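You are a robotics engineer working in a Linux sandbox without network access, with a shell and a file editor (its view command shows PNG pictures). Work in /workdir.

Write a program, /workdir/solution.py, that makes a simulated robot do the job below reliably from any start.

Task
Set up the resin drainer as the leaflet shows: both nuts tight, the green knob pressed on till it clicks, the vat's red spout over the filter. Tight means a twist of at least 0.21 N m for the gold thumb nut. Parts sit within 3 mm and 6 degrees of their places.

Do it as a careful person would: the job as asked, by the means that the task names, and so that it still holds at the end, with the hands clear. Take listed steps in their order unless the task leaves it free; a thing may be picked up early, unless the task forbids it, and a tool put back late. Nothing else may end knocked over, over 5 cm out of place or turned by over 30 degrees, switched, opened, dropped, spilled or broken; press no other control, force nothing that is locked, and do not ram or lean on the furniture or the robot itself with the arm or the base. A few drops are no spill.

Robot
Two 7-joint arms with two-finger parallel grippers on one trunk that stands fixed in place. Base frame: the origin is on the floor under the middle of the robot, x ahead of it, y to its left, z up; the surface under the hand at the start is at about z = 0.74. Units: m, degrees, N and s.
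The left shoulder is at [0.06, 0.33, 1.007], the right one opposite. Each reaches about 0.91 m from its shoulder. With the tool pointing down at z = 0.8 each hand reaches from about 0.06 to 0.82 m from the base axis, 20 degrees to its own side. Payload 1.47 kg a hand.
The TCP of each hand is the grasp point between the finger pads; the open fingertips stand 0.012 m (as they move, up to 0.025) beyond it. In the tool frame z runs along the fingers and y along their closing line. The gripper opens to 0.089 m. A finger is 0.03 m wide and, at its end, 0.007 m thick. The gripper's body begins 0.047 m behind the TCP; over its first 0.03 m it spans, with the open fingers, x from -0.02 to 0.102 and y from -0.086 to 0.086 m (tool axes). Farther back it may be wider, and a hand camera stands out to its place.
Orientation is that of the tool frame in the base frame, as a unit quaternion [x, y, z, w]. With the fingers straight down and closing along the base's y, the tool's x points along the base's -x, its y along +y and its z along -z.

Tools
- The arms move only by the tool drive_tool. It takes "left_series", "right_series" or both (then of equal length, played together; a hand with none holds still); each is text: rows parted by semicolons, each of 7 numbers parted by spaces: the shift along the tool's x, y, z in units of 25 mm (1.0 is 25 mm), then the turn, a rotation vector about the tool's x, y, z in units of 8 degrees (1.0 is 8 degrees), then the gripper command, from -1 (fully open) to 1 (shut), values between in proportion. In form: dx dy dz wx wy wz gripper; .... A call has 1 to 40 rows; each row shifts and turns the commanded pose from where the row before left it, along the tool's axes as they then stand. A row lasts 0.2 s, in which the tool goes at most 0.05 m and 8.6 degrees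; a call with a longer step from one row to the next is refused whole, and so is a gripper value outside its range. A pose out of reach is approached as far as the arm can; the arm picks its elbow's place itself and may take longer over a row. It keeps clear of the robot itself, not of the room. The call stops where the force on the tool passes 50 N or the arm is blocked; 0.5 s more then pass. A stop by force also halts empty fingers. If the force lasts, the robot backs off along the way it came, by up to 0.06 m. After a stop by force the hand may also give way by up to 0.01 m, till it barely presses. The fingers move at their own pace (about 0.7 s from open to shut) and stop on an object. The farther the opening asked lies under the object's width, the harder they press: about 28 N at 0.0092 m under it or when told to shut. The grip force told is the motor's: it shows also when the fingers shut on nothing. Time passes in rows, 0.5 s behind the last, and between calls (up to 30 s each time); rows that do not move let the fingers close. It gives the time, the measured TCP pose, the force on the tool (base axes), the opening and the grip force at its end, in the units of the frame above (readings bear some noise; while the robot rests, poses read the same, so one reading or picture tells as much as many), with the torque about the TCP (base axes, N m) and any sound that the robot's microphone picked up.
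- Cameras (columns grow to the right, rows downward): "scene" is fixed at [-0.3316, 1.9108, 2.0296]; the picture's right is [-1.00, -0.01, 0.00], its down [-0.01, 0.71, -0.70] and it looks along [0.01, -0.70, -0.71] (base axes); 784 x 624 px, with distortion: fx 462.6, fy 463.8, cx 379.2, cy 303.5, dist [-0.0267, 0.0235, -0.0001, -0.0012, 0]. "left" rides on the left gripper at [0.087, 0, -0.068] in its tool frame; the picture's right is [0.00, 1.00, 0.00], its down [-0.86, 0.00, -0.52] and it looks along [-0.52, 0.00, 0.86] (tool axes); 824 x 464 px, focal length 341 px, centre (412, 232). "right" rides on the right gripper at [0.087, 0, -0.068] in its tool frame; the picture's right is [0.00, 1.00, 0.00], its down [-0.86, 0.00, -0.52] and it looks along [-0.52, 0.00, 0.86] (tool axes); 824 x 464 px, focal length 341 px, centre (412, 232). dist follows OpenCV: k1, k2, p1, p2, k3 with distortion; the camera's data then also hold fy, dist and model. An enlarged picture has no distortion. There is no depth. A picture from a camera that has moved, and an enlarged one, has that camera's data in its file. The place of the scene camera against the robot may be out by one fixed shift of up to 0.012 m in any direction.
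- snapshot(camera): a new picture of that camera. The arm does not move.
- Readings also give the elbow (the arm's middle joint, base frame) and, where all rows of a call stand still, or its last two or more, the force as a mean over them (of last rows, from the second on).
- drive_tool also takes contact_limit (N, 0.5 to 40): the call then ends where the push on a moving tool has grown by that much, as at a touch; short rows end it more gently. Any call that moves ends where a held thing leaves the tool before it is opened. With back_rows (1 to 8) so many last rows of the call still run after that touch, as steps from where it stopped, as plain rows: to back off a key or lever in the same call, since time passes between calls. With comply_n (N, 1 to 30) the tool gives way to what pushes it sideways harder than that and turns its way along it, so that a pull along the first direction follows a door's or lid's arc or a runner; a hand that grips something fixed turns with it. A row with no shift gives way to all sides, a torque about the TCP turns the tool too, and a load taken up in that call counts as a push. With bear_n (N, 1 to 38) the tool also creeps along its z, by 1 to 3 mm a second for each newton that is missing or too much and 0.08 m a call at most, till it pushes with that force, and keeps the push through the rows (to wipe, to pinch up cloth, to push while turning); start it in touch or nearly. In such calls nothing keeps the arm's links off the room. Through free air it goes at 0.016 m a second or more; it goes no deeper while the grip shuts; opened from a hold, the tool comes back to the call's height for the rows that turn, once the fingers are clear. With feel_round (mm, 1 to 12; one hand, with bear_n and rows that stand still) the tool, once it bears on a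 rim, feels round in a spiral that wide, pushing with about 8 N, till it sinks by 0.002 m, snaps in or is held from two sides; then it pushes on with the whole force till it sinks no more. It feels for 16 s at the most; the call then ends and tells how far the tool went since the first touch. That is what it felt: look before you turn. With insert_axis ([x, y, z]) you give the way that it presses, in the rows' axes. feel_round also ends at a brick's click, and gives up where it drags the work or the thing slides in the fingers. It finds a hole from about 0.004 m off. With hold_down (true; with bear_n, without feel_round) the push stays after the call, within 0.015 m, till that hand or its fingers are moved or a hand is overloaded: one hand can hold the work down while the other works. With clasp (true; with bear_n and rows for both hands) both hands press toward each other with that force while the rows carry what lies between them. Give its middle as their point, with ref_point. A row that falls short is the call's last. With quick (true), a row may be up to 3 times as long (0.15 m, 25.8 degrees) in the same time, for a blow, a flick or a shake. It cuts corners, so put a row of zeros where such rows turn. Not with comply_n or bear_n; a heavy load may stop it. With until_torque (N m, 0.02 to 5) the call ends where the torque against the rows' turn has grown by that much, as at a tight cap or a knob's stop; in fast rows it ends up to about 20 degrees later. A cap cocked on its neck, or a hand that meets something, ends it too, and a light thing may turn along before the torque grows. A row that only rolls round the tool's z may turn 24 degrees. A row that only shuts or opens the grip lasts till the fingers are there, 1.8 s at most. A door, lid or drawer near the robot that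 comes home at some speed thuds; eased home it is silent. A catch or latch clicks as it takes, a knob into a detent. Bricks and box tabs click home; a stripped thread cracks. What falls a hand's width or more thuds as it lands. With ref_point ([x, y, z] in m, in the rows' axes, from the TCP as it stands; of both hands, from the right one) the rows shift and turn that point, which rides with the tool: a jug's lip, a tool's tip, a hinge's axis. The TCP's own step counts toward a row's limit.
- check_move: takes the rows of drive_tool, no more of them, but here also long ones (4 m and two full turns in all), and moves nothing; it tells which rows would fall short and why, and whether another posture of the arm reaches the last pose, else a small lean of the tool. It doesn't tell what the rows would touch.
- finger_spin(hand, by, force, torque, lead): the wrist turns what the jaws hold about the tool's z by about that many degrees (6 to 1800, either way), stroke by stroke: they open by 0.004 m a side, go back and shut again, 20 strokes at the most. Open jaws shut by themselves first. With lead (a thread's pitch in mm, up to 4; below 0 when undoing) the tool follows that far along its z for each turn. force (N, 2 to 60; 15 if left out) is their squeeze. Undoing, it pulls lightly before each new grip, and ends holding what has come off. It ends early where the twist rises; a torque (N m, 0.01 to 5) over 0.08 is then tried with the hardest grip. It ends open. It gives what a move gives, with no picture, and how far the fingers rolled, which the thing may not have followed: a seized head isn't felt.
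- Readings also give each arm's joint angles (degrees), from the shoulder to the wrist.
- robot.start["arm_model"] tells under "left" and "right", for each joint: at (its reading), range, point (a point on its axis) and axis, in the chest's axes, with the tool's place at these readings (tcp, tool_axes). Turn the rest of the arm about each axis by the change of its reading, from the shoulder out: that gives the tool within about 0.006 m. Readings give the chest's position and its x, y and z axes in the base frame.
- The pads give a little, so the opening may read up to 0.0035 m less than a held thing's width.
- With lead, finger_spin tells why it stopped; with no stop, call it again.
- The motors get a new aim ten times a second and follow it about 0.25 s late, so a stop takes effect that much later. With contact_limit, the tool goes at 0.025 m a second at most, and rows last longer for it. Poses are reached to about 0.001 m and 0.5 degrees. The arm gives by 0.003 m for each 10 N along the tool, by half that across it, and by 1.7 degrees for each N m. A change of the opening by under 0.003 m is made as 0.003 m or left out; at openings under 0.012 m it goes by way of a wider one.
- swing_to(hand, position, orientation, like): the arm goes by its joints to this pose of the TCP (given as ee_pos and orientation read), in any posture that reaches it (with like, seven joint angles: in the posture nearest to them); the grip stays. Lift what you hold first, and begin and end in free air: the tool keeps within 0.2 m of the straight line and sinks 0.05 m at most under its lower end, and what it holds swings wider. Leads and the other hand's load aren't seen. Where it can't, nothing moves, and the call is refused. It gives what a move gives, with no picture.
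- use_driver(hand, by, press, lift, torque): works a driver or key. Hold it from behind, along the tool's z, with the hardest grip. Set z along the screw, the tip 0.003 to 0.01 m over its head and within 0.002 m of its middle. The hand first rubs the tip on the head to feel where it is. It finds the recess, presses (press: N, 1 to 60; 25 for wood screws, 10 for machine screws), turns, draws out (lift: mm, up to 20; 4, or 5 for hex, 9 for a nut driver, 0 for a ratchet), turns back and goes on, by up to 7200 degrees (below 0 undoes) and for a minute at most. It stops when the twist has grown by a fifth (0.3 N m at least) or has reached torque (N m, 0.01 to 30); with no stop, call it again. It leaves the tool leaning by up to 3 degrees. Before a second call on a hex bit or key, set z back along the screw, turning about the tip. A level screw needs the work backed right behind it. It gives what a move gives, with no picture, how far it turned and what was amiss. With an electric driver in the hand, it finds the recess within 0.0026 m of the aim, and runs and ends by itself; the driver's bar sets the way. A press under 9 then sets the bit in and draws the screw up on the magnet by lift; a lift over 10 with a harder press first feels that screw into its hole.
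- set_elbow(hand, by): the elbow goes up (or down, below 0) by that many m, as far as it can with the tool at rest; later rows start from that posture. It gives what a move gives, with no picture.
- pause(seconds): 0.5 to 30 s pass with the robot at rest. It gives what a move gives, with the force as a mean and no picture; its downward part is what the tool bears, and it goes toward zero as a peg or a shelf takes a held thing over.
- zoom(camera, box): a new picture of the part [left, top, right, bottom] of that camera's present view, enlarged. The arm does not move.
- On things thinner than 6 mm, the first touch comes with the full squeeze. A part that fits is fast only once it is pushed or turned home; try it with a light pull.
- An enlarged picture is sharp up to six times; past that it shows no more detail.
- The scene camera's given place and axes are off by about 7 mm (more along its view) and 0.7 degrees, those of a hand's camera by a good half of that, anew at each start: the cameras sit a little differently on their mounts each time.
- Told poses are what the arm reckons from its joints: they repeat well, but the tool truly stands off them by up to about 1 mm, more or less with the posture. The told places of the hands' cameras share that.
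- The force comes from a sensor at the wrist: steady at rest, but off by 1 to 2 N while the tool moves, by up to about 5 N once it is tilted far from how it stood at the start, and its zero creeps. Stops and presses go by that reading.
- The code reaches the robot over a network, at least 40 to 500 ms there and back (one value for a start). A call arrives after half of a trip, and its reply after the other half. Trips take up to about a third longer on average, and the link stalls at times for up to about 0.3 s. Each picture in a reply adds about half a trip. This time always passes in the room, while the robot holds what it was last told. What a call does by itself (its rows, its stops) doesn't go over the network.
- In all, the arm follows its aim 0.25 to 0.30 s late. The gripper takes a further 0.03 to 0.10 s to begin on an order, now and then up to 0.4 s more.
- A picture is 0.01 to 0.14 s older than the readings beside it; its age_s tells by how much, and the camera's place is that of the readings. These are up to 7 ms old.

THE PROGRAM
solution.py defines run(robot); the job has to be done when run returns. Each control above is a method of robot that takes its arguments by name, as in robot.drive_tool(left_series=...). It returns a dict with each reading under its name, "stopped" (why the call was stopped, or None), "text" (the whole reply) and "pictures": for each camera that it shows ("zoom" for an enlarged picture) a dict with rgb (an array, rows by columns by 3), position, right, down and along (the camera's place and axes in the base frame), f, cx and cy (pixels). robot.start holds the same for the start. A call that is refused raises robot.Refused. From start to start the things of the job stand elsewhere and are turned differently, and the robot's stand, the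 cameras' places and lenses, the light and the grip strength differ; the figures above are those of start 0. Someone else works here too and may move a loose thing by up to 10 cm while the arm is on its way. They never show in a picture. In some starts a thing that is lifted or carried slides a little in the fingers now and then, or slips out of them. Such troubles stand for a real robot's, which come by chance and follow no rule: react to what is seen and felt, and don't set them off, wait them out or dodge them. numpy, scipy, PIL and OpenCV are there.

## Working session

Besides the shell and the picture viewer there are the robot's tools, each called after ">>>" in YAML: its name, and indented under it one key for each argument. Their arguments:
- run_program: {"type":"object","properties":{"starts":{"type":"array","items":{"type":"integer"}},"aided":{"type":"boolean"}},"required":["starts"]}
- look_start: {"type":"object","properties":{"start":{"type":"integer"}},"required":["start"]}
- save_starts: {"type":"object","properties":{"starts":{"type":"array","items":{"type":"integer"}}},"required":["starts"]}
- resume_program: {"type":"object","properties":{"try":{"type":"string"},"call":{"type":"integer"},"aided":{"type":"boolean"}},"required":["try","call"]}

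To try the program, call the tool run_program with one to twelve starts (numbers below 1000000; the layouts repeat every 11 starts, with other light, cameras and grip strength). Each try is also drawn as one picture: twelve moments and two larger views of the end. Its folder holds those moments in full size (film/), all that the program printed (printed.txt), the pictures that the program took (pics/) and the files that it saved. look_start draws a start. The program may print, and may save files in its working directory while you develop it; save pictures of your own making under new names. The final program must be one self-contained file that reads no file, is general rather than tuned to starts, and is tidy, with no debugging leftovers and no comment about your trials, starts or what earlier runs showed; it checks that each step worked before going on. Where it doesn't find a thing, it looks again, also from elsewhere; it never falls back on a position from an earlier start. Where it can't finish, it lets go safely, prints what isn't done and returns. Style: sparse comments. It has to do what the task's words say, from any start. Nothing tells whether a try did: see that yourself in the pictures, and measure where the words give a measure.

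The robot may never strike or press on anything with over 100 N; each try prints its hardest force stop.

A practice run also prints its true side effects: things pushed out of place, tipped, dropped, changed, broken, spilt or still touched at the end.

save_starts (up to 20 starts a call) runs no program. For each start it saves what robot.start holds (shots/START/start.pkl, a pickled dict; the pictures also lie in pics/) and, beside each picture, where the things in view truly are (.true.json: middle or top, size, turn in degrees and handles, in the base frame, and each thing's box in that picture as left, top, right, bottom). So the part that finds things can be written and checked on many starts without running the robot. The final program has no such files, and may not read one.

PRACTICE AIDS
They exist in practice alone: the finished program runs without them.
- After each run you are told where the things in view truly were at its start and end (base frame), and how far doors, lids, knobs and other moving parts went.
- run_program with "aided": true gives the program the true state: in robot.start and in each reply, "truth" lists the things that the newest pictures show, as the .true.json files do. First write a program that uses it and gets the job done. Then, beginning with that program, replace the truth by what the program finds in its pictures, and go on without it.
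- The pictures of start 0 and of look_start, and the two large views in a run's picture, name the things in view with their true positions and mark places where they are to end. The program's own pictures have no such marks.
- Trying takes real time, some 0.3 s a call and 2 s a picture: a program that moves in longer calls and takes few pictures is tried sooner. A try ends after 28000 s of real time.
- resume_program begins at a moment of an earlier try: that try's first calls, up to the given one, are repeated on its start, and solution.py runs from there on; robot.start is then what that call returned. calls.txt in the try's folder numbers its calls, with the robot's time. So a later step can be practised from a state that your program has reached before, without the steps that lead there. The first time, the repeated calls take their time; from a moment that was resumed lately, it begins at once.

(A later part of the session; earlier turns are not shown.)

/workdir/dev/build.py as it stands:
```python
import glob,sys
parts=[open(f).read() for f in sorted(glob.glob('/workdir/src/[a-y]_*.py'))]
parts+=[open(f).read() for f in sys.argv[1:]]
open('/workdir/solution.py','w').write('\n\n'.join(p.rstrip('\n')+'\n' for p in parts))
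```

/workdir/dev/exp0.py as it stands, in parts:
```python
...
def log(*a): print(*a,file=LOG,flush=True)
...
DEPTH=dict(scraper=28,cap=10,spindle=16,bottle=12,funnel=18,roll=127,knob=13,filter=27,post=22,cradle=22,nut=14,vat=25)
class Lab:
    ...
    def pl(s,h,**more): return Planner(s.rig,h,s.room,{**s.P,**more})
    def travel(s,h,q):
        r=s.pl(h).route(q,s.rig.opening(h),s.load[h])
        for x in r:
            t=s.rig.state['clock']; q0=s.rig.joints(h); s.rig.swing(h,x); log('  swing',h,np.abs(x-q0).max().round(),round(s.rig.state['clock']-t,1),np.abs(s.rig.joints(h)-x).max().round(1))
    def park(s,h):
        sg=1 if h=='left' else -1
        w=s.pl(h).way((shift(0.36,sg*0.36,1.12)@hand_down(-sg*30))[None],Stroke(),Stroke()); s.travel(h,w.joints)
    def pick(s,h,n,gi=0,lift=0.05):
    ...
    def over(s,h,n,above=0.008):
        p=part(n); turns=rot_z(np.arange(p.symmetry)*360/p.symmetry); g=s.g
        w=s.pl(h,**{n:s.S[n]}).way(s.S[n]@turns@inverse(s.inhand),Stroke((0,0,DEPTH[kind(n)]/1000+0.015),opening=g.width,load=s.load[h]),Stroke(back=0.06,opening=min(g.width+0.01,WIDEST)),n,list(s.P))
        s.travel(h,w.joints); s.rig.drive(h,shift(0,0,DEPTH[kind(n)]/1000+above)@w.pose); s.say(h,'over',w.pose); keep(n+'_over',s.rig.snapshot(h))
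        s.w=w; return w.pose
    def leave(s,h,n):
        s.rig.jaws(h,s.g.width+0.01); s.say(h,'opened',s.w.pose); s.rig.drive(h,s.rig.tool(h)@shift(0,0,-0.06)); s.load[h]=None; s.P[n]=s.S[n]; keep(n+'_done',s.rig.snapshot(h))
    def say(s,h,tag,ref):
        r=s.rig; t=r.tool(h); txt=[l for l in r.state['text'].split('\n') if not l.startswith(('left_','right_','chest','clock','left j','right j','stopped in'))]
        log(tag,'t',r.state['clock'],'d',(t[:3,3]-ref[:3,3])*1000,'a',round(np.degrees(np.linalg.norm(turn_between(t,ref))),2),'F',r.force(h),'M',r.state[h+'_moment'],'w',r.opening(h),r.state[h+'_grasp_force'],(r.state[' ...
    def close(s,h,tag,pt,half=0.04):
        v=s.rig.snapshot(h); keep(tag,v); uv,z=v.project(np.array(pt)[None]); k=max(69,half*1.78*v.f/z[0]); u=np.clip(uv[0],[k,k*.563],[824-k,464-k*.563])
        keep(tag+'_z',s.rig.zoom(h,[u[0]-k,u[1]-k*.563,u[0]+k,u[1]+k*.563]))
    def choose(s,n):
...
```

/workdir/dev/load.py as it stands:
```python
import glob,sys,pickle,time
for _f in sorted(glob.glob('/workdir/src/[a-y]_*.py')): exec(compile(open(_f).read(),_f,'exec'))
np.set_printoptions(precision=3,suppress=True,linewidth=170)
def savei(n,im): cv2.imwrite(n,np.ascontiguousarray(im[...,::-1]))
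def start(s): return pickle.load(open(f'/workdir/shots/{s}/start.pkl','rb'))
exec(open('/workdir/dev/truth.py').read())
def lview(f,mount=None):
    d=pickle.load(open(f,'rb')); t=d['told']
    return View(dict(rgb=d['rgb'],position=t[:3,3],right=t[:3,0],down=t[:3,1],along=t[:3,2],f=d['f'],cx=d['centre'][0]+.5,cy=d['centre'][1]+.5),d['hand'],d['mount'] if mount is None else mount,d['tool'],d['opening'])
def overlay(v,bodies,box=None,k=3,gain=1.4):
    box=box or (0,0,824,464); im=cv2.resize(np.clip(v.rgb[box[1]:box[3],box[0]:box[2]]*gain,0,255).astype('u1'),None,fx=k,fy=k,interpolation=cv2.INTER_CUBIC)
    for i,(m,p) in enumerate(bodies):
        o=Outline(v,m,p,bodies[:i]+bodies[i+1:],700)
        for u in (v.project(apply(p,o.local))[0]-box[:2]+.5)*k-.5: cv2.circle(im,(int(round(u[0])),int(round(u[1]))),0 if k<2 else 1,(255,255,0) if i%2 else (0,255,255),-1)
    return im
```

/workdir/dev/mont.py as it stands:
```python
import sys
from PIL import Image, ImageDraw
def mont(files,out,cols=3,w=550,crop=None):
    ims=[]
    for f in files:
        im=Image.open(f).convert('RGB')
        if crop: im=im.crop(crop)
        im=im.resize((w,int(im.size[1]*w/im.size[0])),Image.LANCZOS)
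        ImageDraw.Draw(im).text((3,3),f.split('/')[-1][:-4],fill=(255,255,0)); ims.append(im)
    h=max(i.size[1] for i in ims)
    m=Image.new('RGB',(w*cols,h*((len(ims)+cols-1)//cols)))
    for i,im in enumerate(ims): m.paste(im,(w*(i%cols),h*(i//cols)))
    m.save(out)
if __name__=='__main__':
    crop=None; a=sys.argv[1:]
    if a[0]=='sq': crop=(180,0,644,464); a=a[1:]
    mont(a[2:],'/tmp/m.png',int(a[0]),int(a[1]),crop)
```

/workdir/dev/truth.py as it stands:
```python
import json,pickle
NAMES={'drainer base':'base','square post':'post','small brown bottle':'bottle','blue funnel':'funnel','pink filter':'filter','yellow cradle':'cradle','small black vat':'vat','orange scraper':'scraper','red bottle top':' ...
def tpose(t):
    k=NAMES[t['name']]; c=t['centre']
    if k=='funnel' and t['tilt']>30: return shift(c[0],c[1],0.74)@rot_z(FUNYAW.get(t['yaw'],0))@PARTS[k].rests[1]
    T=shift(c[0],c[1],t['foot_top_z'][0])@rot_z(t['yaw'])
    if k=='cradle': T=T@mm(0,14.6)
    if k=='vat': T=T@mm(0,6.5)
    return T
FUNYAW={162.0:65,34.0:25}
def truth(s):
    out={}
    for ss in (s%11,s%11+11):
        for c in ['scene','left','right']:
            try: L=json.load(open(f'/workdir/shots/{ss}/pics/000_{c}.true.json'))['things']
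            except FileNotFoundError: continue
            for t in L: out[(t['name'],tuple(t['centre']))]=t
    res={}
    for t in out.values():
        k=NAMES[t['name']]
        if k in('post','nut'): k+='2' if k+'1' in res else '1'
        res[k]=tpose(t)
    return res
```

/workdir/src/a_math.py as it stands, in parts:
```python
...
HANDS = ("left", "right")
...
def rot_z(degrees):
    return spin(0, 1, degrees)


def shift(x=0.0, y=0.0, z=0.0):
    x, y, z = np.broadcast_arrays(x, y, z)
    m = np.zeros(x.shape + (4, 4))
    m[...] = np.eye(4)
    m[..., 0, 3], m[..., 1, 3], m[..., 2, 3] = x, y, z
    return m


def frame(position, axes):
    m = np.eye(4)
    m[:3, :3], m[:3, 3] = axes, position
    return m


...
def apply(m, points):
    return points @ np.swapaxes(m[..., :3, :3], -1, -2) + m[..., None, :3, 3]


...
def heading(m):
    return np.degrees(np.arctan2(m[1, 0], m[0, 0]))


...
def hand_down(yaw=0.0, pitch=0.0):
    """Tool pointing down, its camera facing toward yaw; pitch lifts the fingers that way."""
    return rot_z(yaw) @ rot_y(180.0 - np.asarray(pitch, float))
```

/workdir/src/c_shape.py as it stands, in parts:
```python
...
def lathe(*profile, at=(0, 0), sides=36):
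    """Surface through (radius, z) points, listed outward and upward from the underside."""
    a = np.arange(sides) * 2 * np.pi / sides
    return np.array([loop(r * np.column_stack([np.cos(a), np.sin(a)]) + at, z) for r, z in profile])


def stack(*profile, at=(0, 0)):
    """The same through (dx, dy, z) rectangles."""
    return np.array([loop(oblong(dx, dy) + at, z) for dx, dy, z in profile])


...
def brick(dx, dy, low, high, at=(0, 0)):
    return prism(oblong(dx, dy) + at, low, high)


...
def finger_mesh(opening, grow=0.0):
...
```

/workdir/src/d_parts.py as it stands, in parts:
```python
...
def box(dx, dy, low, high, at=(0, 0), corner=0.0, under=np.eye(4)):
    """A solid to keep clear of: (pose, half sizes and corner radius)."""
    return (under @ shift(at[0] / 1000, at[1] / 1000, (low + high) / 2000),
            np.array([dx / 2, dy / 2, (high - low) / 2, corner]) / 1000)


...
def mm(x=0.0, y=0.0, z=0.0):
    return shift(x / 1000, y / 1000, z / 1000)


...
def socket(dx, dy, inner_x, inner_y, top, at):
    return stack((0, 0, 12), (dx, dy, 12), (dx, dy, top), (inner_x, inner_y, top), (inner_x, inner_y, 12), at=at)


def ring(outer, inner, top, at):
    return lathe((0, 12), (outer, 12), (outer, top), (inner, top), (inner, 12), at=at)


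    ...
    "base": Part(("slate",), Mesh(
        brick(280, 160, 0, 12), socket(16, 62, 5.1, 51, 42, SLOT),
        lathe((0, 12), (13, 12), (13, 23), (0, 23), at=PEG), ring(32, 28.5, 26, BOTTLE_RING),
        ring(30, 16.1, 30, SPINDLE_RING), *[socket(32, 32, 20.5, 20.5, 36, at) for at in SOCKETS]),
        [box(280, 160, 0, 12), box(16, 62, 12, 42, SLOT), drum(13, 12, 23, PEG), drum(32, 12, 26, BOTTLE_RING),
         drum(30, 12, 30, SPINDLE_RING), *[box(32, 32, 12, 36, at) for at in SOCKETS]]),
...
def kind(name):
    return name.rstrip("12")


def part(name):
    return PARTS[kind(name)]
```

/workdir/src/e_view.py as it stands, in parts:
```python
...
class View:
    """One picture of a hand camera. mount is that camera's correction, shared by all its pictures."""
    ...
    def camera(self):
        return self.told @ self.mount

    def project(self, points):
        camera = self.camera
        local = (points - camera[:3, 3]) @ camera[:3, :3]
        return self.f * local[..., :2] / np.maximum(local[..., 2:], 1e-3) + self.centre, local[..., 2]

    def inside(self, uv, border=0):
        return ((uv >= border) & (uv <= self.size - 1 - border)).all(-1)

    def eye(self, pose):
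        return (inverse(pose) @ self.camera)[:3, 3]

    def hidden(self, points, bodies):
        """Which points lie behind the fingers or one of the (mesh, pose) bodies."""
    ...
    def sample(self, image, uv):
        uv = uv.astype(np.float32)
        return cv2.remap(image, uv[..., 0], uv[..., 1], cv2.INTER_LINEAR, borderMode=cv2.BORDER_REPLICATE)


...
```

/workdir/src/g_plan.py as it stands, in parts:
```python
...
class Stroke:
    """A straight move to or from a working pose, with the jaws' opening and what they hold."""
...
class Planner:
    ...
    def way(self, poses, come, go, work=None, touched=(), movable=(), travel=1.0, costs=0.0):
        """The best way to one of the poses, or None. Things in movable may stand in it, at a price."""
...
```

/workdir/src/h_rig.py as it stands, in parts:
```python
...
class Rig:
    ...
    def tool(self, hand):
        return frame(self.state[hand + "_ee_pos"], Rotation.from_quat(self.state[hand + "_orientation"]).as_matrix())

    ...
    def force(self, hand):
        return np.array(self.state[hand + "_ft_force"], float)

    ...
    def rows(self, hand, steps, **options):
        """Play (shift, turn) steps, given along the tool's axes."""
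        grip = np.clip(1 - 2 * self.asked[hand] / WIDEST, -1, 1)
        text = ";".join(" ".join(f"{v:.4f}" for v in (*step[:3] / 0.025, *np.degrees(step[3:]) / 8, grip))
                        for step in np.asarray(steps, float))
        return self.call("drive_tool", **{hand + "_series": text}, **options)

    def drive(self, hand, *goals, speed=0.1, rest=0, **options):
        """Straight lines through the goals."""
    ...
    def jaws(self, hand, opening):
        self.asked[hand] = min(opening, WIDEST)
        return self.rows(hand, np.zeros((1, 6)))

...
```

```bash
cd /workdir; grep -v "swing\|^near\|^at \|^lifted\|^opened\|^over\|^start" runs/009_start0/log.txt | sed 's/stopped in row/row/; s/the force on the tool changed by as much as was asked; the.*|/LIMIT |/' | cut -c1-250
```

```text
===== scraper
choose scraper (np.float64(0.5890705861484425), 'left', 0)
shut t 17.4 d [-0.34  1.54  0.68] a 0.7 F [-0.1  2.5  0.2] M [0.18, -0.03, 0.02] w 0.0128 28.5  | 
 touch t 31.6 d [ 0.76 -0.75 27.8 ] a 0.3 F [-0.1  0.   0. ] M [-0.03, -0.02, 0.01] w 0.0128 27.8 row 4 (left hand): LIMIT | 
 home 12 t 35.5 d [ 0.56 -0.55 27.8 ] a 0.13 F [0.  0.1 0.5] M [-0.04, 0.0, 0.01] w 0.0128 27.9 row 7 (left hand): LIMIT | 
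===== spindle
choose spindle (np.float64(0.2767747311870884), 'left', 0)
shut t 52.8 d [ 0.37 -0.68 -0.35] a 0.42 F [-0.2  0.1  0.3] M [-0.05, -0.01, 0.0] w 0.032 27.9  | 
 touch t 66.7 d [ 0.35 -0.12  0.  ] a 0.3 F [-0.2  0.1 -0.1] M [-0.07, 0.0, 0.01] w 0.032 28.3 row 7 (left hand): LIMIT | 
 home 12 t 70.3 d [ 0.55 -0.92 -0.1 ] a 0.58 F [ 0.  -1.6 -0.6] M [-0.24, -0.01, 0.02] w 0.032 27.8 row 6 (left hand): LIMIT | 
 home 25 t 72.6 d [ 1.65 -1.62  0.  ] a 0.45 F [-4.4  2.3 18.8] M [-0.05, 0.32, -0.01] w 0.032 27.8  | 
===== bottle
choose bottle (np.float64(0.4033928075100013), 'left', 0)
shut t 92.6 d [0.16 0.17 0.43] a 0.41 F [-0.1  0.2  0.4] M [-0.02, -0.02, 0.01] w 0.0536 27.8  | 
 touch t 106.5 d [-0.06 -0.85 -0.2 ] a 0.48 F [-0.3  0.1  0.4] M [0.01, -0.03, -0.01] w 0.0536 27.9 row 5 (left hand): LIMIT | 
 home 12 t 110.3 d [ 0.64 -1.05 -0.1 ] a 0.48 F [-0.2  0.4  0.5] M [-0.1, -0.06, 0.0] w 0.0536 27.9 row 7 (left hand): LIMIT | 
===== funnel
choose funnel (np.float64(1.6751772891311674), 'left', 3)
shut t 128.7 d [-1.16  0.19 -0.24] a 0.58 F [-0.3  0.1  0. ] M [-0.02, -0.03, 0.01] w 0.0584 27.9  | 
 touch t 141.7 d [ 0.45 -0.21 16.1 ] a 0.28 F [-0.6  0.3 -0.2] M [-0.05, -0.06, 0.04] w 0.0584 28.3 row 4 (left hand): LIMIT | 
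 home 12 t 145.5 d [-0.05  0.39  3.8 ] a 0.28 F [-0.5  0.  -0.2] M [-0.02, -0.03, 0.04] w 0.0584 27.9  | 
===== roll
choose roll (np.float64(0.3087037332863567), 'left', 0)
shut t 162.4 d [0.   0.56 1.07] a 0.16 F [0.5 0.  1.9] M [-0.03, -0.04, 0.0] w 0.0524 22.2  | 
 touch t 183.0 d [ 0.68 -0.92 -0.8 ] a 0.45 F [-0.3  0.1  0.2] M [0.0, -0.02, 0.01] w 0.0572 27.8 row 34 (left hand): LIMIT | 
 home 12 t 186.7 d [ 0.58 -1.32 -0.9 ] a 0.45 F [ 0.  -0.1  0.3] M [0.02, -0.04, -0.01] w 0.0568 28.0 row 6 (left hand): LIMIT | 
===== knob
choose knob (np.float64(1.5105338800808883), 'right', 4)
shut t 206.1 d [-0.06 -0.77 -0.3 ] a 0.02 F [-0.4  0.   0.4] M [0.01, -0.01, 0.02] w 0.042 27.6  | 
 touch t 219.9 d [0.35 0.26 5.1 ] a 0.1 F [-1.1  0.3  0.7] M [0.01, -0.13, 0.05] w 0.042 27.4 row 6 (right hand): LIMIT | 
 home 12 t 223.7 d [0.75 0.66 5.1 ] a 0.2 F [-1.3 -0.2  0.5] M [0.06, -0.13, 0.08] w 0.042 27.8 row 7 (right hand): LIMIT | 
 home 25 t 225.9 d [1.65 2.66 4.6 ] a 0.53 F [-2.6 -2.  17.6] M [-0.1, -0.05, 0.06] w 0.042 27.5  | 
===== filter
choose filter (np.float64(0.4636523570334894), 'left', 0)
shut t 244.7 d [-0.66  0.18  0.07] a 0.23 F [0.3 0.5 0.5] M [-0.08, 0.03, 0.0] w 0.06 27.6  | 
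 touch t 259.1 d [ 0.   -0.13 -0.  ] a 0.32 F [-0.3  0.4  0.4] M [-0.05, 0.02, 0.0] w 0.06 28.2 row 9 (left hand): LIMIT | 
 home 12 t 263.0 d [ 0.5  -0.53 -0.1 ] a 0.22 F [0.  0.2 0.3] M [-0.07, -0.01, 0.0] w 0.06 28.3 row 7 (left hand): LIMIT | 
===== post2
choose post2 (np.float64(0.37270529933538427), 'left', 0)
shut t 278.1 d [ 0.44 -0.42  0.31] a 0.19 F [-0.1  0.5  0.8] M [-0.08, -0.07, 0.0] w 0.02 28.1  | 
 touch t 293.4 d [ 0.63 -0.32  0.1 ] a 0.24 F [-0.6  0.3 -0.2] M [-0.05, 0.0, 0.0] w 0.02 28.0 row 8 (left hand): LIMIT | 
 home 12 t 297.3 d [ 0.43 -1.12  0.1 ] a 0.32 F [-0.9  0.6 -0.2] M [-0.04, -0.03, 0.01] w 0.02 27.4 row 7 (left hand): LIMIT | 
===== post1
choose post1 (np.float64(0.929242487038014), 'left', 2)
shut t 315.4 d [0.49 0.37 0.48] a 0.4 F [-0.3  0.4  0. ] M [-0.09, -0.02, 0.0] w 0.02 27.5  | 
 touch t 333.1 d [-0.24  0.12 -0.  ] a 0.05 F [-0.5  0.5 -0.5] M [-0.07, -0.08, -0.02] w 0.02 28.1 row 8 (left hand): LIMIT | 
 home 12 t 337.0 d [ 0.06  0.12 -0.  ] a 0.05 F [-0.4  0.6  0.2] M [-0.05, -0.08, -0.01] w 0.02 28.5 row 7 (left hand): LIMIT | 
===== cap
choose cap (np.float64(2.7761339383164803), 'left', 6)
shut t 354.7 d [ 0.12 -0.35  0.08] a 0.12 F [-0.7  0.1 -0.2] M [-0.04, -0.1, -0.02] w 0.0324 27.9  | 
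 touch t 370.0 d [ 0.41 -0.63  0.2 ] a 0.14 F [-0.8  0.5  0.4] M [-0.05, -0.05, 0.07] w 0.0324 27.8 row 5 (left hand): LIMIT | 
 home 12 t 373.6 d [ 0.91 -0.63  0.2 ] a 0.14 F [-0.6  0.5 -0.2] M [-0.09, -0.04, 0.06] w 0.0324 28.0 row 6 (left hand): LIMIT | 
 home 25 t 375.9 d [ 0.91 -0.73  0.1 ] a 0.39 F [-5.4  3.1 18. ] M [-0.1, 0.1, 0.14] w 0.0324 28.0  | 
===== cradle
choose cradle (np.float64(0.32678261114463736), 'right', 0)
shut t 400.4 d [0.05 0.5  0.83] a 0.4 F [-0.2 -0.6  0.9] M [-0.01, -0.01, 0.04] w 0.07 28.4  | 
 touch t 415.9 d [-0.5  -0.67  0.  ] a 0.17 F [-0.5 -0.6  0.6] M [0.09, -0.2, -0.03] w 0.07 27.9 row 8 (right hand): LIMIT | 
 home 12 t 419.6 d [ 0.4  -0.47 -0.6 ] a 0.28 F [-0.7 -0.7  0.5] M [0.09, -0.24, -0.02] w 0.07 28.2 row 7 (right hand): LIMIT | 
===== nut2
choose nut2 (np.float64(0.30623989379887745), 'right', 0)
shut t 436.4 d [-0.26  0.21 -0.3 ] a 0.5 F [-0.7 -0.6  1. ] M [0.1, -0.09, -0.01] w 0.0272 27.5  | 
 touch t 450.9 d [0.23 0.05 8.  ] a 0.08 F [-0.6 -0.5  1. ] M [0.13, -0.08, 0.0] w 0.0272 28.2 row 5 (right hand): LIMIT | 
 turn 219 j7 163.9 t 455.9 d [-0.07 -0.25  7.2 ] a 141.37 F [-0.8 -0.6  0.4] M [0.08, 0.03, 0.0] w 0.0272 28.0  | 
 back t 462.5 d [0.43 0.05 6.9 ] a 111.32 F [-0.6 -0.7  0.9] M [0.1, -0.08, 0.0] w 0.0272 27.7  | 
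 turn 329 j7 163.1 t 466.8 d [0.13 0.15 5.5 ] a 142.14 F [-0.3 -0.5  0.5] M [0.1, 0.01, 0.01] w 0.0272 27.8  | 
 back t 473.4 d [-0.07 -0.25  5.4 ] a 112.13 F [-0.3 -0.4  1. ] M [0.09, -0.03, 0.0] w 0.0272 27.5  | 
 turn 330 j7 163.6 t 478.1 d [0.33 0.15 4.3 ] a 141.52 F [-1.4 -0.8  3.2] M [0.14, 0.06, 0.03] w 0.0272 28.2  | 
 back t 485.1 d [0.23 0.15 3.4 ] a 111.66 F [-0.7 -0.8  0.8] M [0.12, -0.1, 0.01] w 0.0272 27.6  | 
 turn 330 j7 163.2 t 489.4 d [0.13 0.25 2.3 ] a 141.77 F [-0.4 -0.7  2.6] M [0.16, -0.07, 0.01] w 0.0272 27.8  | 
 back t 496.7 d [-0.07 -0.05  1.5 ] a 111.55 F [-0.7 -0.8  0.6] M [0.12, -0.09, 0.01] w 0.0272 27.3  | 
 turn 330 j7 163.1 t 501.0 d [0.03 0.45 0.4 ] a 142.03 F [-0.7 -1.3  2.6] M [0.14, -0.11, 0.01] w 0.0272 28.0  | 
 back t 507.4 d [ 0.03  0.55 -0.3 ] a 112.13 F [-0.5 -1.   0.8] M [0.15, -0.07, 0.02] w 0.0272 27.5  | 
 turn 330 j7 163.2 t 511.7 d [-0.17  0.55 -1.3 ] a 141.88 F [-0.8 -1.5  2.8] M [0.16, -0.09, 0.03] w 0.0272 28.4  | 
 back t 518.3 d [ 0.23  0.55 -1.4 ] a 112.13 F [-0.9 -0.6  1.9] M [0.17, -0.1, 0.02] w 0.0272 28.4  | 
 turn 330 j7 96.9 t 523.5 d [-0.37  0.65 -1.4 ] a 151.48 F [-0.8 -0.9  1.3] M [0.16, -0.15, -0.02] w 0.0272 27.9 row 15 (right hand): the torque grew by the amount asked; the commanded pose is | 
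 tight j7 104.2 t 526.0 d [-0.47  0.65 -1.5 ] a 158.79 F [-0.8 -0.8  0.1] M [0.12, -0.11, 0.01] w 0.0272 27.6  | 
 tight j7 112.3 t 528.5 d [-0.37  0.55 -1.5 ] a 167.03 F [-0.7 -0.8  0.2] M [0.11, -0.08, 0.02] w 0.0272 27.5  | 
 tight j7 120.2 t 531.0 d [-0.27  0.45 -1.5 ] a 175.06 F [-0.7 -0.8  0.3] M [0.13, -0.1, 0.05] w 0.0272 27.8  | 
 tight j7 122.9 t 532.7 d [-0.27  0.45 -1.5 ] a 177.81 F [-0.6 -0.8  0.2] M [0.13, -0.09, 0.02] w 0.0272 28.5 row 4 (right hand): the torque grew by the amount asked; the commanded pose is  | 
===== vat
choose vat (np.float64(1.0484868086838934), 'right', 3)
shut t 551.1 d [ 0.63  0.52 -0.72] a 0.33 F [-0.9 -0.8  0.8] M [0.13, -0.01, 0.04] w 0.012 28.1  | 
 touch t 568.5 d [ 0.08 -0.83  0.59] a 0.21 F [-2.8 -0.6 -1.4] M [0.16, -0.33, 0.2] w 0.012 28.4 row 8 (right hand): LIMIT | 
```

```bash
cd /workdir/runs/009_start0; python3 ../../dev/mont.py 3 550 scraper_{rim_z,touch_z,done}.png funnel_{held,touch_z,done_z}.png roll_{pre,held,done}.png knob_{held_z,touch_z,done_z}.png filter_{rim_z,done_z}.png vat_done.png
```

```text
(no output)
```

View /tmp/m.png

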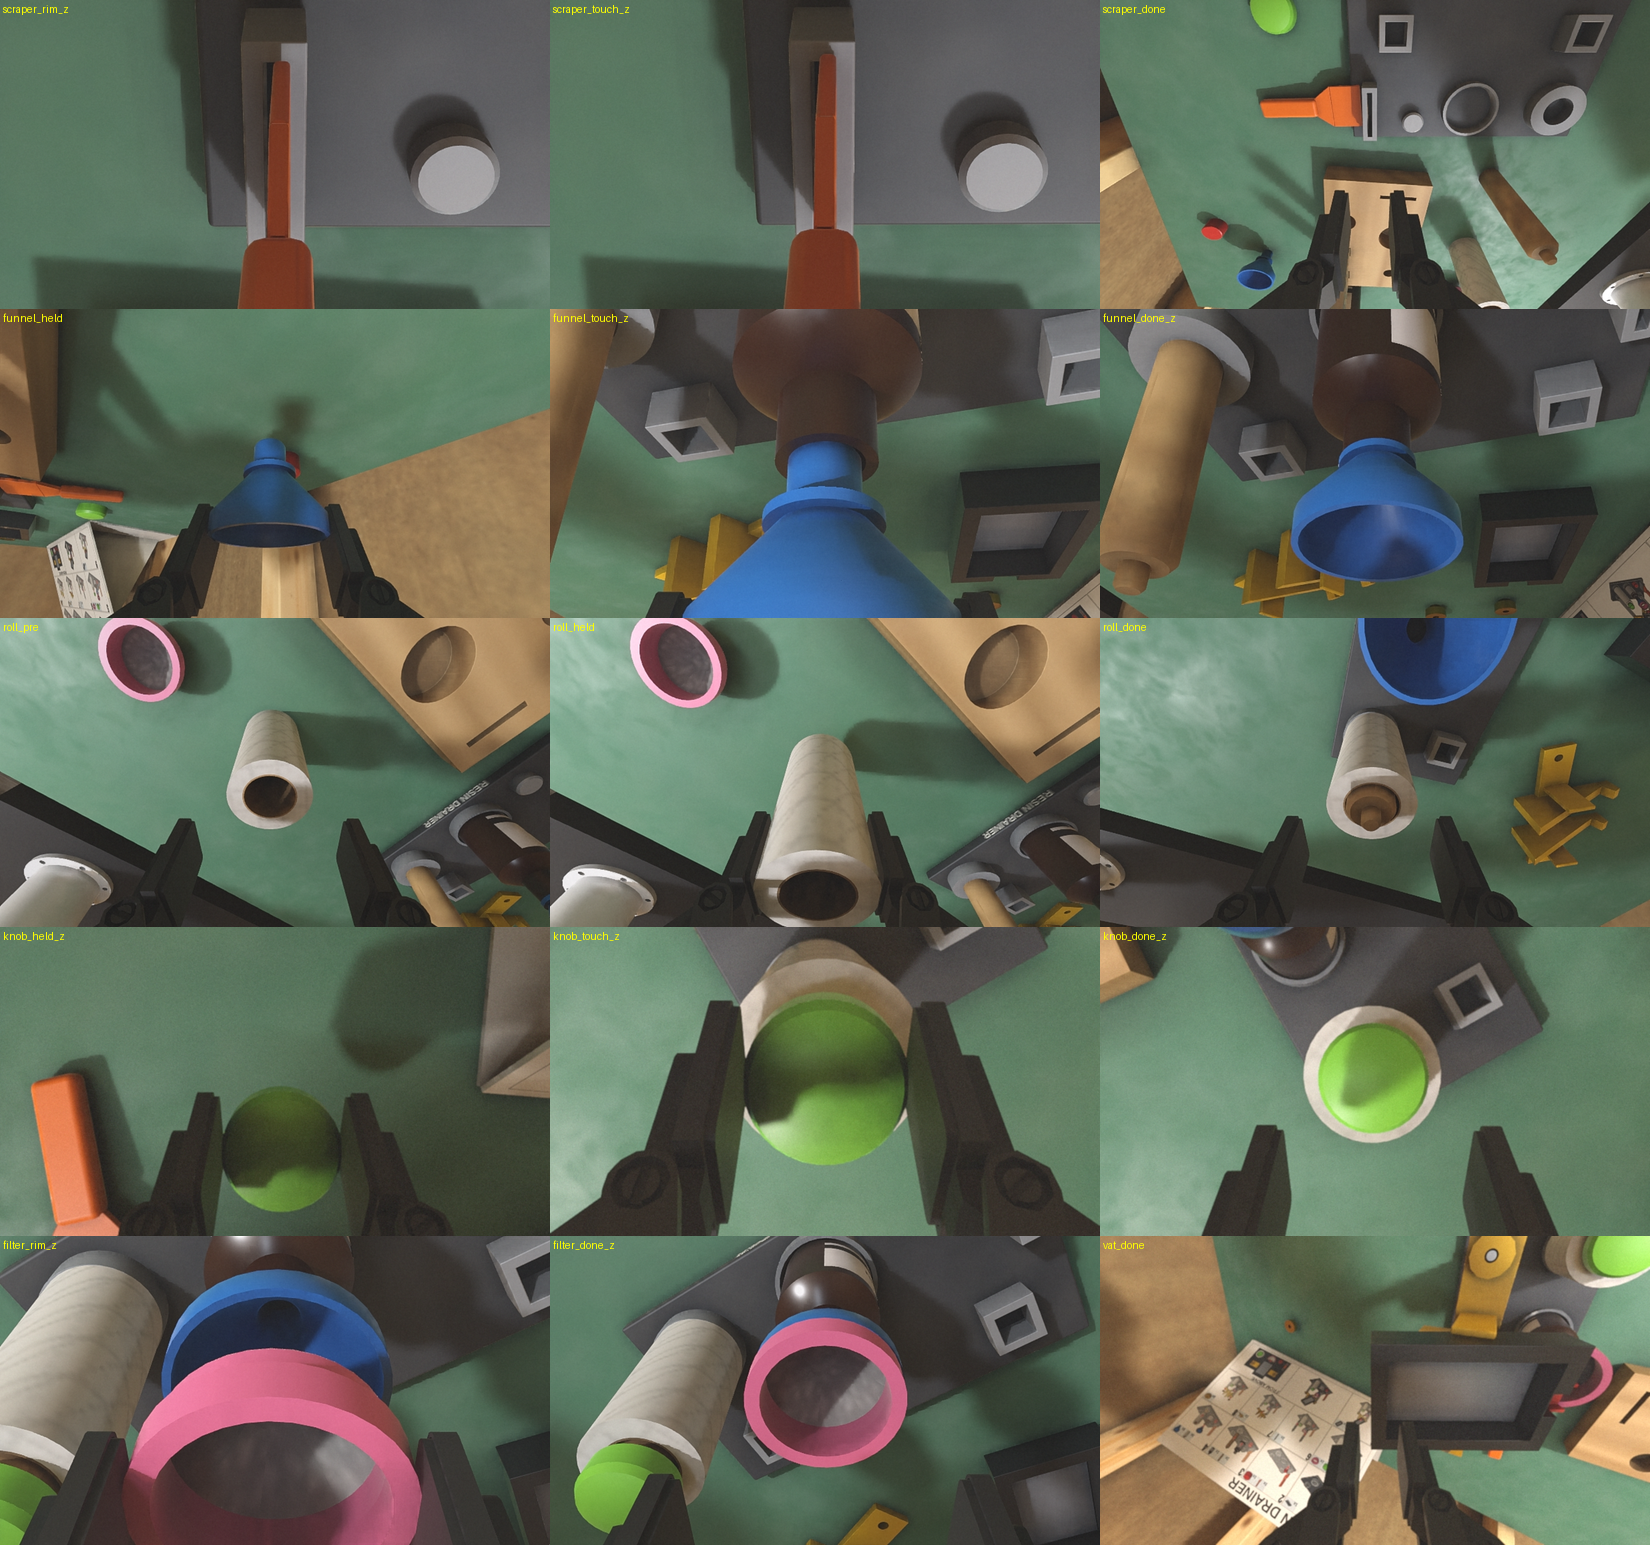

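View /workdir/runs/009_start0/film.png

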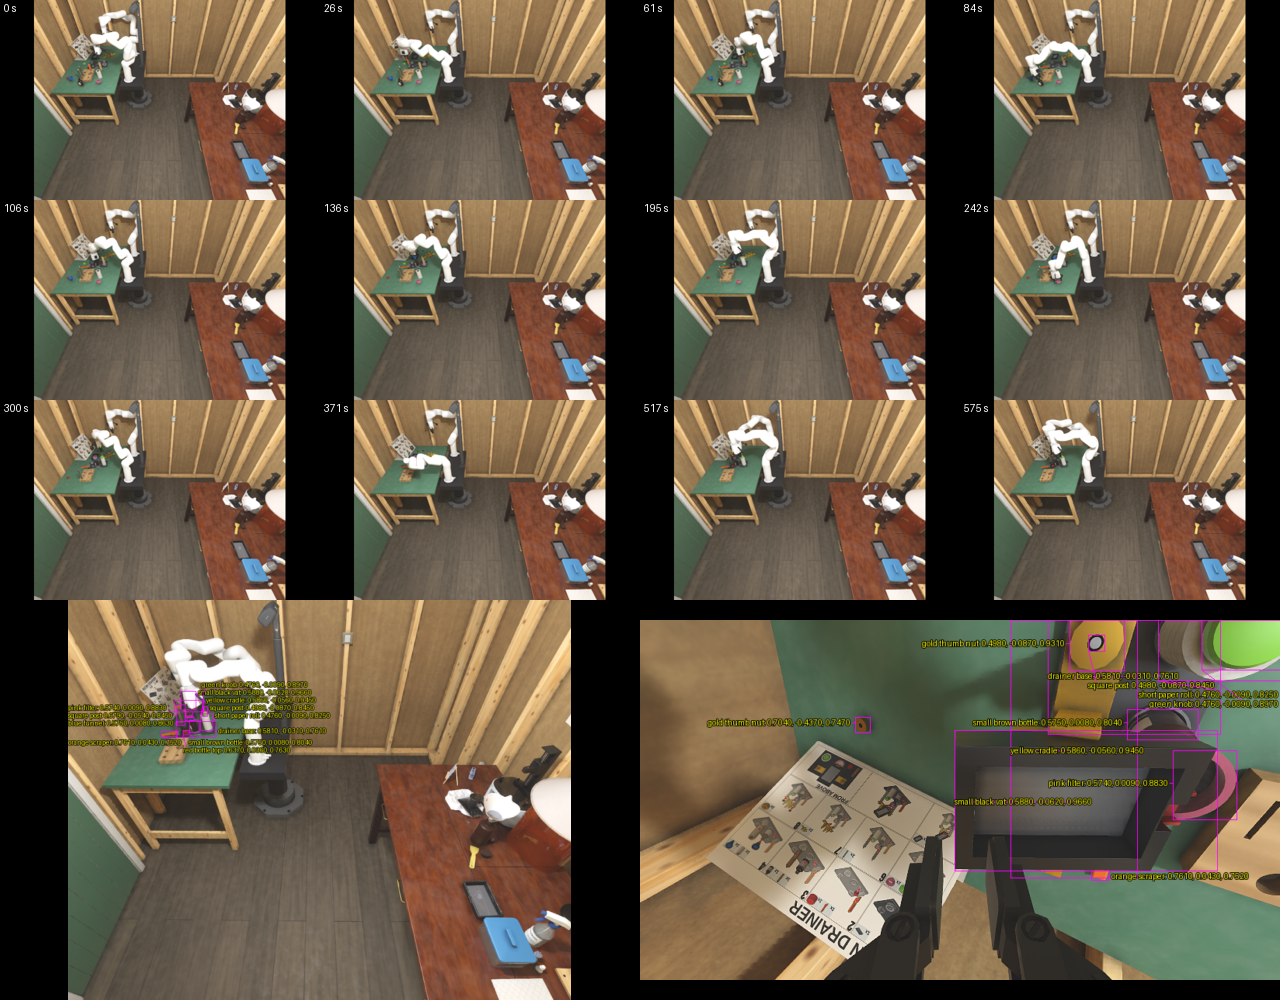

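```bash
cd /workdir && cat > /tmp/e.py <<'E'
def run(robot):
    L=Lab(robot); r=L.rig
    L.park('right'); last='left'
    for n in 'spindle knob'.split():
        log('=====',n)
        if n=='knob': L.park(last)
        h,gi=L.choose(n); last=h
        L.pick(h,n,gi); T=L.over(h,n); D=DEPTH[kind(n)]/1000
        r.drive(h,shift(0,0,-0.005)@T,speed=0.02,contact_limit=5); L.say(h,' touch',T)
        if n=='knob':
            for f in (0.008,0.006,0.006,0.006,0.006):
                o=r.rows(h,[[*(r.tool(h)[:3,:3].T@[0,0,-f/4]),0,0,0]]*4); L.say(h,f' press',T); log([k for k in o if not k.startswith(('left','right'))])
                if r.force(h)[2]>42 or o['stopped']: break
            log(o['text'])
            r.drive(h,shift(0,0,0.004)@T); L.say(h,' ease',T)
            r.rows(h,[[*(r.tool(h)[:3,:3].T@[0,0,0.002]),0,0,0]]*3); L.say(h,' pull',T)
        L.leave(h,n); L.close(h,n+'_done',L.S[n][:3,3]+[0,0,D],0.06)
    h='right'; B=L.P['base']
    p=B@mm(-40,100,4); T=shift(*p[:3,3])@hand_down(heading(B))@shift(0,0,-0.025)
    w=L.pl(h).way(np.array([T,T@rot_z(180)]),Stroke((0,0,0.05),opening=0),Stroke(opening=0)); r.jaws(h,0); L.travel(h,w.joints); r.drive(h,w.pose)
    for k in range(4):
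        r.drive(h,shift(*B[:3,1]*-0.02)@r.tool(h),speed=0.02,contact_limit=25); L.say(h,'push',w.pose)
        if r.state['stopped']: break
    r.drive(h,shift(*B[:3,1]*0.01)@r.tool(h)); r.drive(h,shift(0,0,0.15)@r.tool(h))
E
python3 dev/build.py dev/s0.py dev/exp0.py /tmp/e.py && python3 -c "import solution"; rm -f log.txt
```

```text
(no output)
```

>>> run_program:
  starts: [0]
  aided: true

```text
start 0: the program ran to its end; ended at 95 s after 56 calls; force stops 0; side effects: none; picture: runs/010_start0/film.png
truly, at the start (base frame, m): drainer base middle [0.581, -0.031, 0.761], turned -170.0 degrees; square post middle [0.686, 0.344, 0.837], turned -85.0 degrees; square post middle [0.692, 0.279, 0.837], turned -85.0 degrees; small brown bottle middle [0.667, 0.438, 0.79], turned 94.0 degrees; blue funnel middle [0.833, 0.351, 0.767], turned -92.0 degrees; pink filter middle [0.45, 0.399, 0.759], turned -104.0 degrees; yellow cradle middle [0.48, -0.299, 0.769], turned 39.0 degrees; small black vat middle [0.694, -0.259, 0.754], turned 3.0 degrees; orange scraper middle [0.628, 0.15, 0.808], turned -85.0 degrees; red bottle top middle [0.914, 0.29, 0.749], turned 10.0 degrees; wooden spindle middle [0.493, 0.109, 0.812], turned 172.0 degrees; short paper roll middle [0.468, 0.274, 0.795], turned -84.0 degrees; gold thumb nut middle [0.704, -0.437, 0.747], turned 164.0 degrees; gold thumb nut middle [0.614, -0.451, 0.747], turned -177.0 degrees; green knob middle [0.803, -0.052, 0.749], turned 52.0 degrees; wooden parts block middle [0.649, 0.25, 0.757], turned -85.0 degrees
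truly, at the end (base frame, m): drainer base middle [0.568, 0.01, 0.761], turned -162.0 degrees; square post middle [0.686, 0.345, 0.837], turned -85.0 degrees; square post middle [0.692, 0.28, 0.837], turned -85.0 degrees; small brown bottle middle [0.667, 0.438, 0.79], turned 94.0 degrees; blue funnel middle [0.833, 0.351, 0.767], turned -92.0 degrees; pink filter middle [0.45, 0.399, 0.759], turned -104.0 degrees; yellow cradle middle [0.48, -0.299, 0.769], turned 39.0 degrees; small black vat middle [0.694, -0.259, 0.754], turned 3.0 degrees; orange scraper middle [0.628, 0.152, 0.808], turned -85.0 degrees; red bottle top middle [0.914, 0.29, 0.749], turned 10.0 degrees; wooden spindle middle [0.46, 0.017, 0.825], turned 159.0 degrees; short paper roll middle [0.468, 0.274, 0.795], turned -84.0 degrees; gold thumb nut middle [0.704, -0.437, 0.747], turned 164.0 degrees; gold thumb nut middle [0.614, -0.451, 0.747], turned -177.0 degrees; green knob middle [0.46, 0.017, 0.896], turned 38.0 degrees; wooden parts block middle [0.649, 0.251, 0.757], turned -85.0 degrees
```

```bash
cd /workdir; grep -v "swing\|^near\|^at \|^lifted\|^opened\|^over\|^start" runs/010_start0/log.txt | sed 's/stopped in row/row/; s/the force on the tool changed by as much as was asked; the.*|/LIMIT |/' | cut -c1-250
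```

```text
===== spindle
choose spindle (np.float64(0.2767747311870884), 'left', 0)
shut t 18.0 d [0.47 0.12 0.05] a 0.26 F [0.5 0.2 0.2] M [0.01, -0.04, 0.01] w 0.032 27.6  | 
 touch t 29.5 d [ 0.39 -0.44  0.1 ] a 0.48 F [ 0.2 -0.8  0.2] M [-0.11, -0.01, 0.01] w 0.032 28.1 row 8 (left hand): LIMIT | 
===== knob
choose knob (np.float64(1.5105338800808883), 'right', 4)
shut t 50.7 d [-0.66 -0.17  0.1 ] a 0.38 F [-0.2  0.1  0. ] M [-0.01, -0.06, 0.02] w 0.042 28.1  | 
 touch t 60.8 d [-0.29  0.49  5.2 ] a 0.09 F [-1.1 -0.3  0.4] M [0.04, -0.16, 0.09] w 0.042 28.0 row 6 (right hand): LIMIT | 
 press t 62.5 d [0.41 1.49 5.  ] a 0.38 F [-2.2 -2.2 11.8] M [-0.12, -0.12, 0.08] w 0.042 27.8  | 
['stopped', 'text', 'clock', 'chest position', 'chest axes', 'truth', 'pictures']
 press t 64.2 d [1.31 3.39 4.5 ] a 0.88 F [-2.5 -2.7 19.6] M [-0.09, -0.15, 0.08] w 0.042 28.0  | 
['stopped', 'text', 'clock', 'chest position', 'chest axes', 'truth', 'pictures']
 press t 66.0 d [1.61 3.69 0.1 ] a 0.97 F [-2.2 -2.6 21.9] M [-0.16, -0.1, 0.08] w 0.042 27.7  | heard: snap
['stopped', 'text', 'clock', 'chest position', 'chest axes', 'heard', 'truth', 'pictures']
 press t 67.8 d [ 1.81  3.59 -5.2 ] a 0.78 F [-2.7 -3.  22.9] M [-0.21, -0.05, 0.07] w 0.042 27.8  | 
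['stopped', 'text', 'clock', 'chest position', 'chest axes', 'truth', 'pictures']
 press t 69.4 d [  1.01   2.39 -13.9 ] a 0.76 F [-2.5 -3.2 20.6] M [-0.25, -0.12, 0.08] w 0.0416 28.0  | 
['stopped', 'text', 'clock', 'chest position', 'chest axes', 'truth', 'pictures']
clock: 69.4
left_ee_pos: [0.3597, 0.3597, 1.1208]
left_orientation: [0.26, 0.966, 0.0, -0.001]
left_ft_force: [-0.1, 0.3, 0.3]
left_moment: [-0.06, -0.01, 0.01]
left_opening: 0.0416
left_grasp_force: 0.2
left_joint angles: [94.9, -72.2, -38.5, 115.3, -44.8, 123.0, -157.2]
left_elbow: [0.115, 0.593, 1.136]
right_ee_pos: [0.4734, -0.0055, 0.8997]
right_orientation: [0.95, -0.163, 0.262, 0.041]
right_ft_force: [-2.5, -3.2, 20.6]
right_moment: [-0.25, -0.12, 0.08]
right_opening: 0.0416
right_grasp_force: 28.0
right_joint angles: [46.9, 8.7, -0.5, 123.5, -43.1, 42.5, 97.1]
right_elbow: [0.1261, -0.26, 1.2892]
right joints allow a turn about the tool's z of: [80.0, -270.0]
chest position: [-0.0005, -0.0, 1.0069]
chest axes: [[1.0, 0.0, 0.0004], [0.0, 1.0, 0.0001], [-0.0004, -0.0001, 1.0]]
 ease t 70.5 d [ -1.49   0.19 -10.1 ] a 0.6 F [ 0.6  2.9 -2.1] M [0.53, -0.4, 0.11] w 0.0416 27.7  | 
 pull t 72.0 d [-1.39 -0.21 -4.3 ] a 0.66 F [ 0.3  3.1 -2.5] M [0.51, -0.36, 0.1] w 0.0416 28.4  | 
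push t 85.8 d [-1.33  7.24  0.3 ] a 0.85 F [ -2.1 -13.7   3.1] M [-0.1, -0.04, 0.12] w 0.0 20.3  | 
push t 87.7 d [-3.73 32.94  2.  ] a 0.9 F [ 2.3 -7.4  2.4] M [-0.14, 0.0, 0.11] w 0.0 20.7  | 
push t 89.6 d [-6.33 46.64  2.  ] a 1.1 F [  3.6 -12.7   2.2] M [-0.24, -0.02, 0.19] w 0.0 20.8  | 
push t 91.5 d [-8.03 59.64  2.5 ] a 1.67 F [  3.  -20.1   4.2] M [-0.36, -0.05, 0.3] w 0.0 20.0  | 
```

```bash
cd /workdir && python3 - <<'E'
s=open('src/d_parts.py').read()
s=s.replace("stack((0, 0, 12), (dx, dy, 12), (dx, dy, top), (inner_x, inner_y, top), (inner_x, inner_y, 12), at=at)","stack((0, 0, 14), (dx, dy, 14), (dx, dy, top), (inner_x, inner_y, top), (inner_x, inner_y, 14), at=at)")
s=s.replace("lathe((0, 12), (outer, 12), (outer, top), (inner, top), (inner, 12), at=at)","lathe((0, 14), (outer, 14), (outer, top), (inner, top), (inner, 14), at=at)")
s=s.replace("brick(280, 160, 0, 12)","brick(280, 160, 0, 14)").replace("lathe((0, 12), (13, 12), (13, 23)","lathe((0, 14), (13, 14), (13, 23)").replace("box(280, 160, 0, 12)","box(280, 160, 0, 14)")
open('src/d_parts.py','w').write(s)
E
cat > /tmp/r.py <<'E'
exec(open('/workdir/dev/load.py').read())
def logrgb(rgb): return np.log(cv2.GaussianBlur(rgb.astype('f4'),(0,0),1.0)+6)
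def feats(L): return np.stack([L[...,0]-L[...,1],L[...,2]-L[...,1],L.max(-1)],-1)
D={}; TAB=[]
for s in range(20):
    st=start(s); P=truth(s); P.pop('leaflet',0)
    for h in HANDS:
        T=frame(st[h+'_ee_pos'],Rotation.from_quat(st[h+'_orientation']).as_matrix())
        v=View(st['pictures'][h],h,np.eye(4),T,0.0888); L=logrgb(v.rgb)
        g=np.stack(np.meshgrid(np.arange(.27,.98,.012),np.arange(-.5,.45,.012),[.74]),-1).reshape(-1,3)
        uv,z=v.project(g); ok=v.inside(uv,5)&~v.hidden(g,[(part(n).mesh,p) for n,p in P.items()])&(g[:,0]<.76)
        tl=v.sample(L,uv[ok][None])[0]; tab=np.median(tl,0); TAB.append(np.exp(tab)-6)
        D.setdefault('table',[]).append(feats(tl-tab+[0,0,0]))
        F=feats(L-tab); F[...,2]=L.max(-1)-tab[1]
        D['table'][-1][:,2]=tl.max(-1)-tab[1]
        for n,p in P.items():
            m=np.zeros((464,824),'u1')
            t,z=v.project(apply(p,part(n).mesh.triangles))
            if z.min()<0.05: continue
            for tri in t: cv2.fillConvexPoly(m,np.round(tri).astype('i4'),1)
            for n2,p2 in list(P.items())+[('f',T)]:
                if n2==n or (n2!='f' and np.linalg.norm(p2[:3,3]+[0,0,part(n2).mesh.middle[2]]-v.camera[:3,3])>np.linalg.norm(p[:3,3]-v.camera[:3,3]) and kind(n2) not in('post','scraper','spindle','roll','bottle')): continue
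                t,z=v.project(apply(p2,(finger_mesh(.0888,8) if n2=='f' else part(n2).mesh).triangles))
                if z.min()>0.01:
                    for tri in t: cv2.fillConvexPoly(m,np.round(tri).astype('i4'),0)
            m[400:]=0
            k=11 if kind(n) not in('nut','cap','scraper','post') else 7
            m=cv2.erode(m,np.ones((k,k),'u1'))
            if m.sum(): f=F[m>0]; D.setdefault(kind(n),[]).append(f[np.random.randint(len(f),size=min(200,len(f)*2))])
print(np.array(TAB).round().astype(int)[::2].tolist())
im=np.full((1000,1650,3),255,'u1')
cols=dict(table=(0,120,60),base=(90,90,130),block=(200,160,100),spindle=(150,110,40),scraper=(255,120,0),cap=(255,0,0),bottle=(90,40,20),funnel=(0,60,255),roll=(180,180,180),knob=(120,230,0),filter=(255,100,200),cradle=(230,210,0),nut=(160,0,160),vat=(0,0,0),post=(0,220,220))
for k,d in D.items():
    d=np.concatenate(d); d=d[np.random.permutation(len(d))[:2500]]
    print(k,len(d),*[np.percentile(d[:,i],[10,50,90]).round(2) for i in range(3)])
    if k=='post': continue
    for a in d:
        cv2.circle(im,(int(200+a[0]*330),int(400-a[1]*330)),1,cols[k],-1)
        if abs(a[0]-.5)<.45 and -.3<a[1]<.5: cv2.circle(im,(int(1000+a[0]*600),int(500-a[2]*280)),1,cols[k],-1)
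for x in np.arange(-.5,2.1,.5): cv2.line(im,(int(200+x*330),0),(int(200+x*330),1000),(200,200,200)); cv2.putText(im,str(x),(int(200+x*330),12),0,.5,(0,0,0))
for y in np.arange(-1.5,1.1,.5): cv2.line(im,(0,int(400-y*330)),(900,int(400-y*330)),(200,200,200)); cv2.putText(im,str(y),(0,int(400-y*330)),0,.5,(0,0,0)); cv2.putText(im,str(y),(960,int(500-y*280)),0,.5,(0,0,0))
savei('/tmp/m.png',im)
E
python3 /tmp/r.py
```

```text
[[88, 119, 97], [103, 145, 121], [90, 123, 105], [77, 99, 77], [68, 93, 77], [82, 109, 90], [75, 103, 87], [113, 155, 133], [86, 119, 98], [88, 115, 92], [72, 94, 74], [93, 124, 99], [81, 110, 91], [106, 137, 108], [79, 106, 84], [85, 128, 110], [103, 144, 113], [65, 87, 70], [99, 133, 107], [109, 144, 111]]
table 2500 [-0.05  0.    0.1 ] [-0.05  0.01  0.06] [-0.32 -0.    0.29]
base 2500 [0.22 0.28 0.32] [0.16 0.21 0.25] [-0.72 -0.42  0.02]
post 2500 [0.07 0.3  0.48] [-0.12 -0.02  0.05] [-0.29  0.02  0.33]
funnel 2500 [-0.31 -0.15  0.04] [0.41 0.65 0.74] [-0.37  0.01  0.39]
filter 2500 [0.3  0.55 0.89] [0.18 0.24 0.43] [-0.49 -0.1   0.56]
cradle 2500 [0.43 0.51 0.56] [-0.94 -0.72 -0.39] [-0.16  0.33  0.62]
vat 2500 [0.2  0.27 0.33] [0.14 0.2  0.26] [-0.97 -0.68 -0.12]
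scraper 2500 [0.46 0.89 0.97] [-0.61 -0.21 -0.05] [-0.15  0.32  0.68]
spindle 2500 [0.45 0.5  0.55] [-0.19 -0.16 -0.11] [-0.14  0.19  0.49]
roll 2500 [0.26 0.32 0.4 ] [-0.01  0.09  0.14] [-0.02  0.25  0.52]
block 2500 [0.42 0.47 0.52] [-0.16 -0.12 -0.05] [-0.29  0.43  0.67]
bottle 2500 [0.23 0.34 0.47] [0.05 0.13 0.2 ] [-0.89 -0.52  0.4 ]
nut 2500 [0.15 0.52 0.67] [-0.48 -0.3   0.  ] [-0.68 -0.21  0.19]
knob 2500 [-0.14 -0.1  -0.04] [-0.77 -0.67 -0.43] [-0.28  0.44  0.63]
cap 2500 [0.61 1.15 1.31] [0.05 0.1  0.15] [-0.4   0.25  0.67]
```

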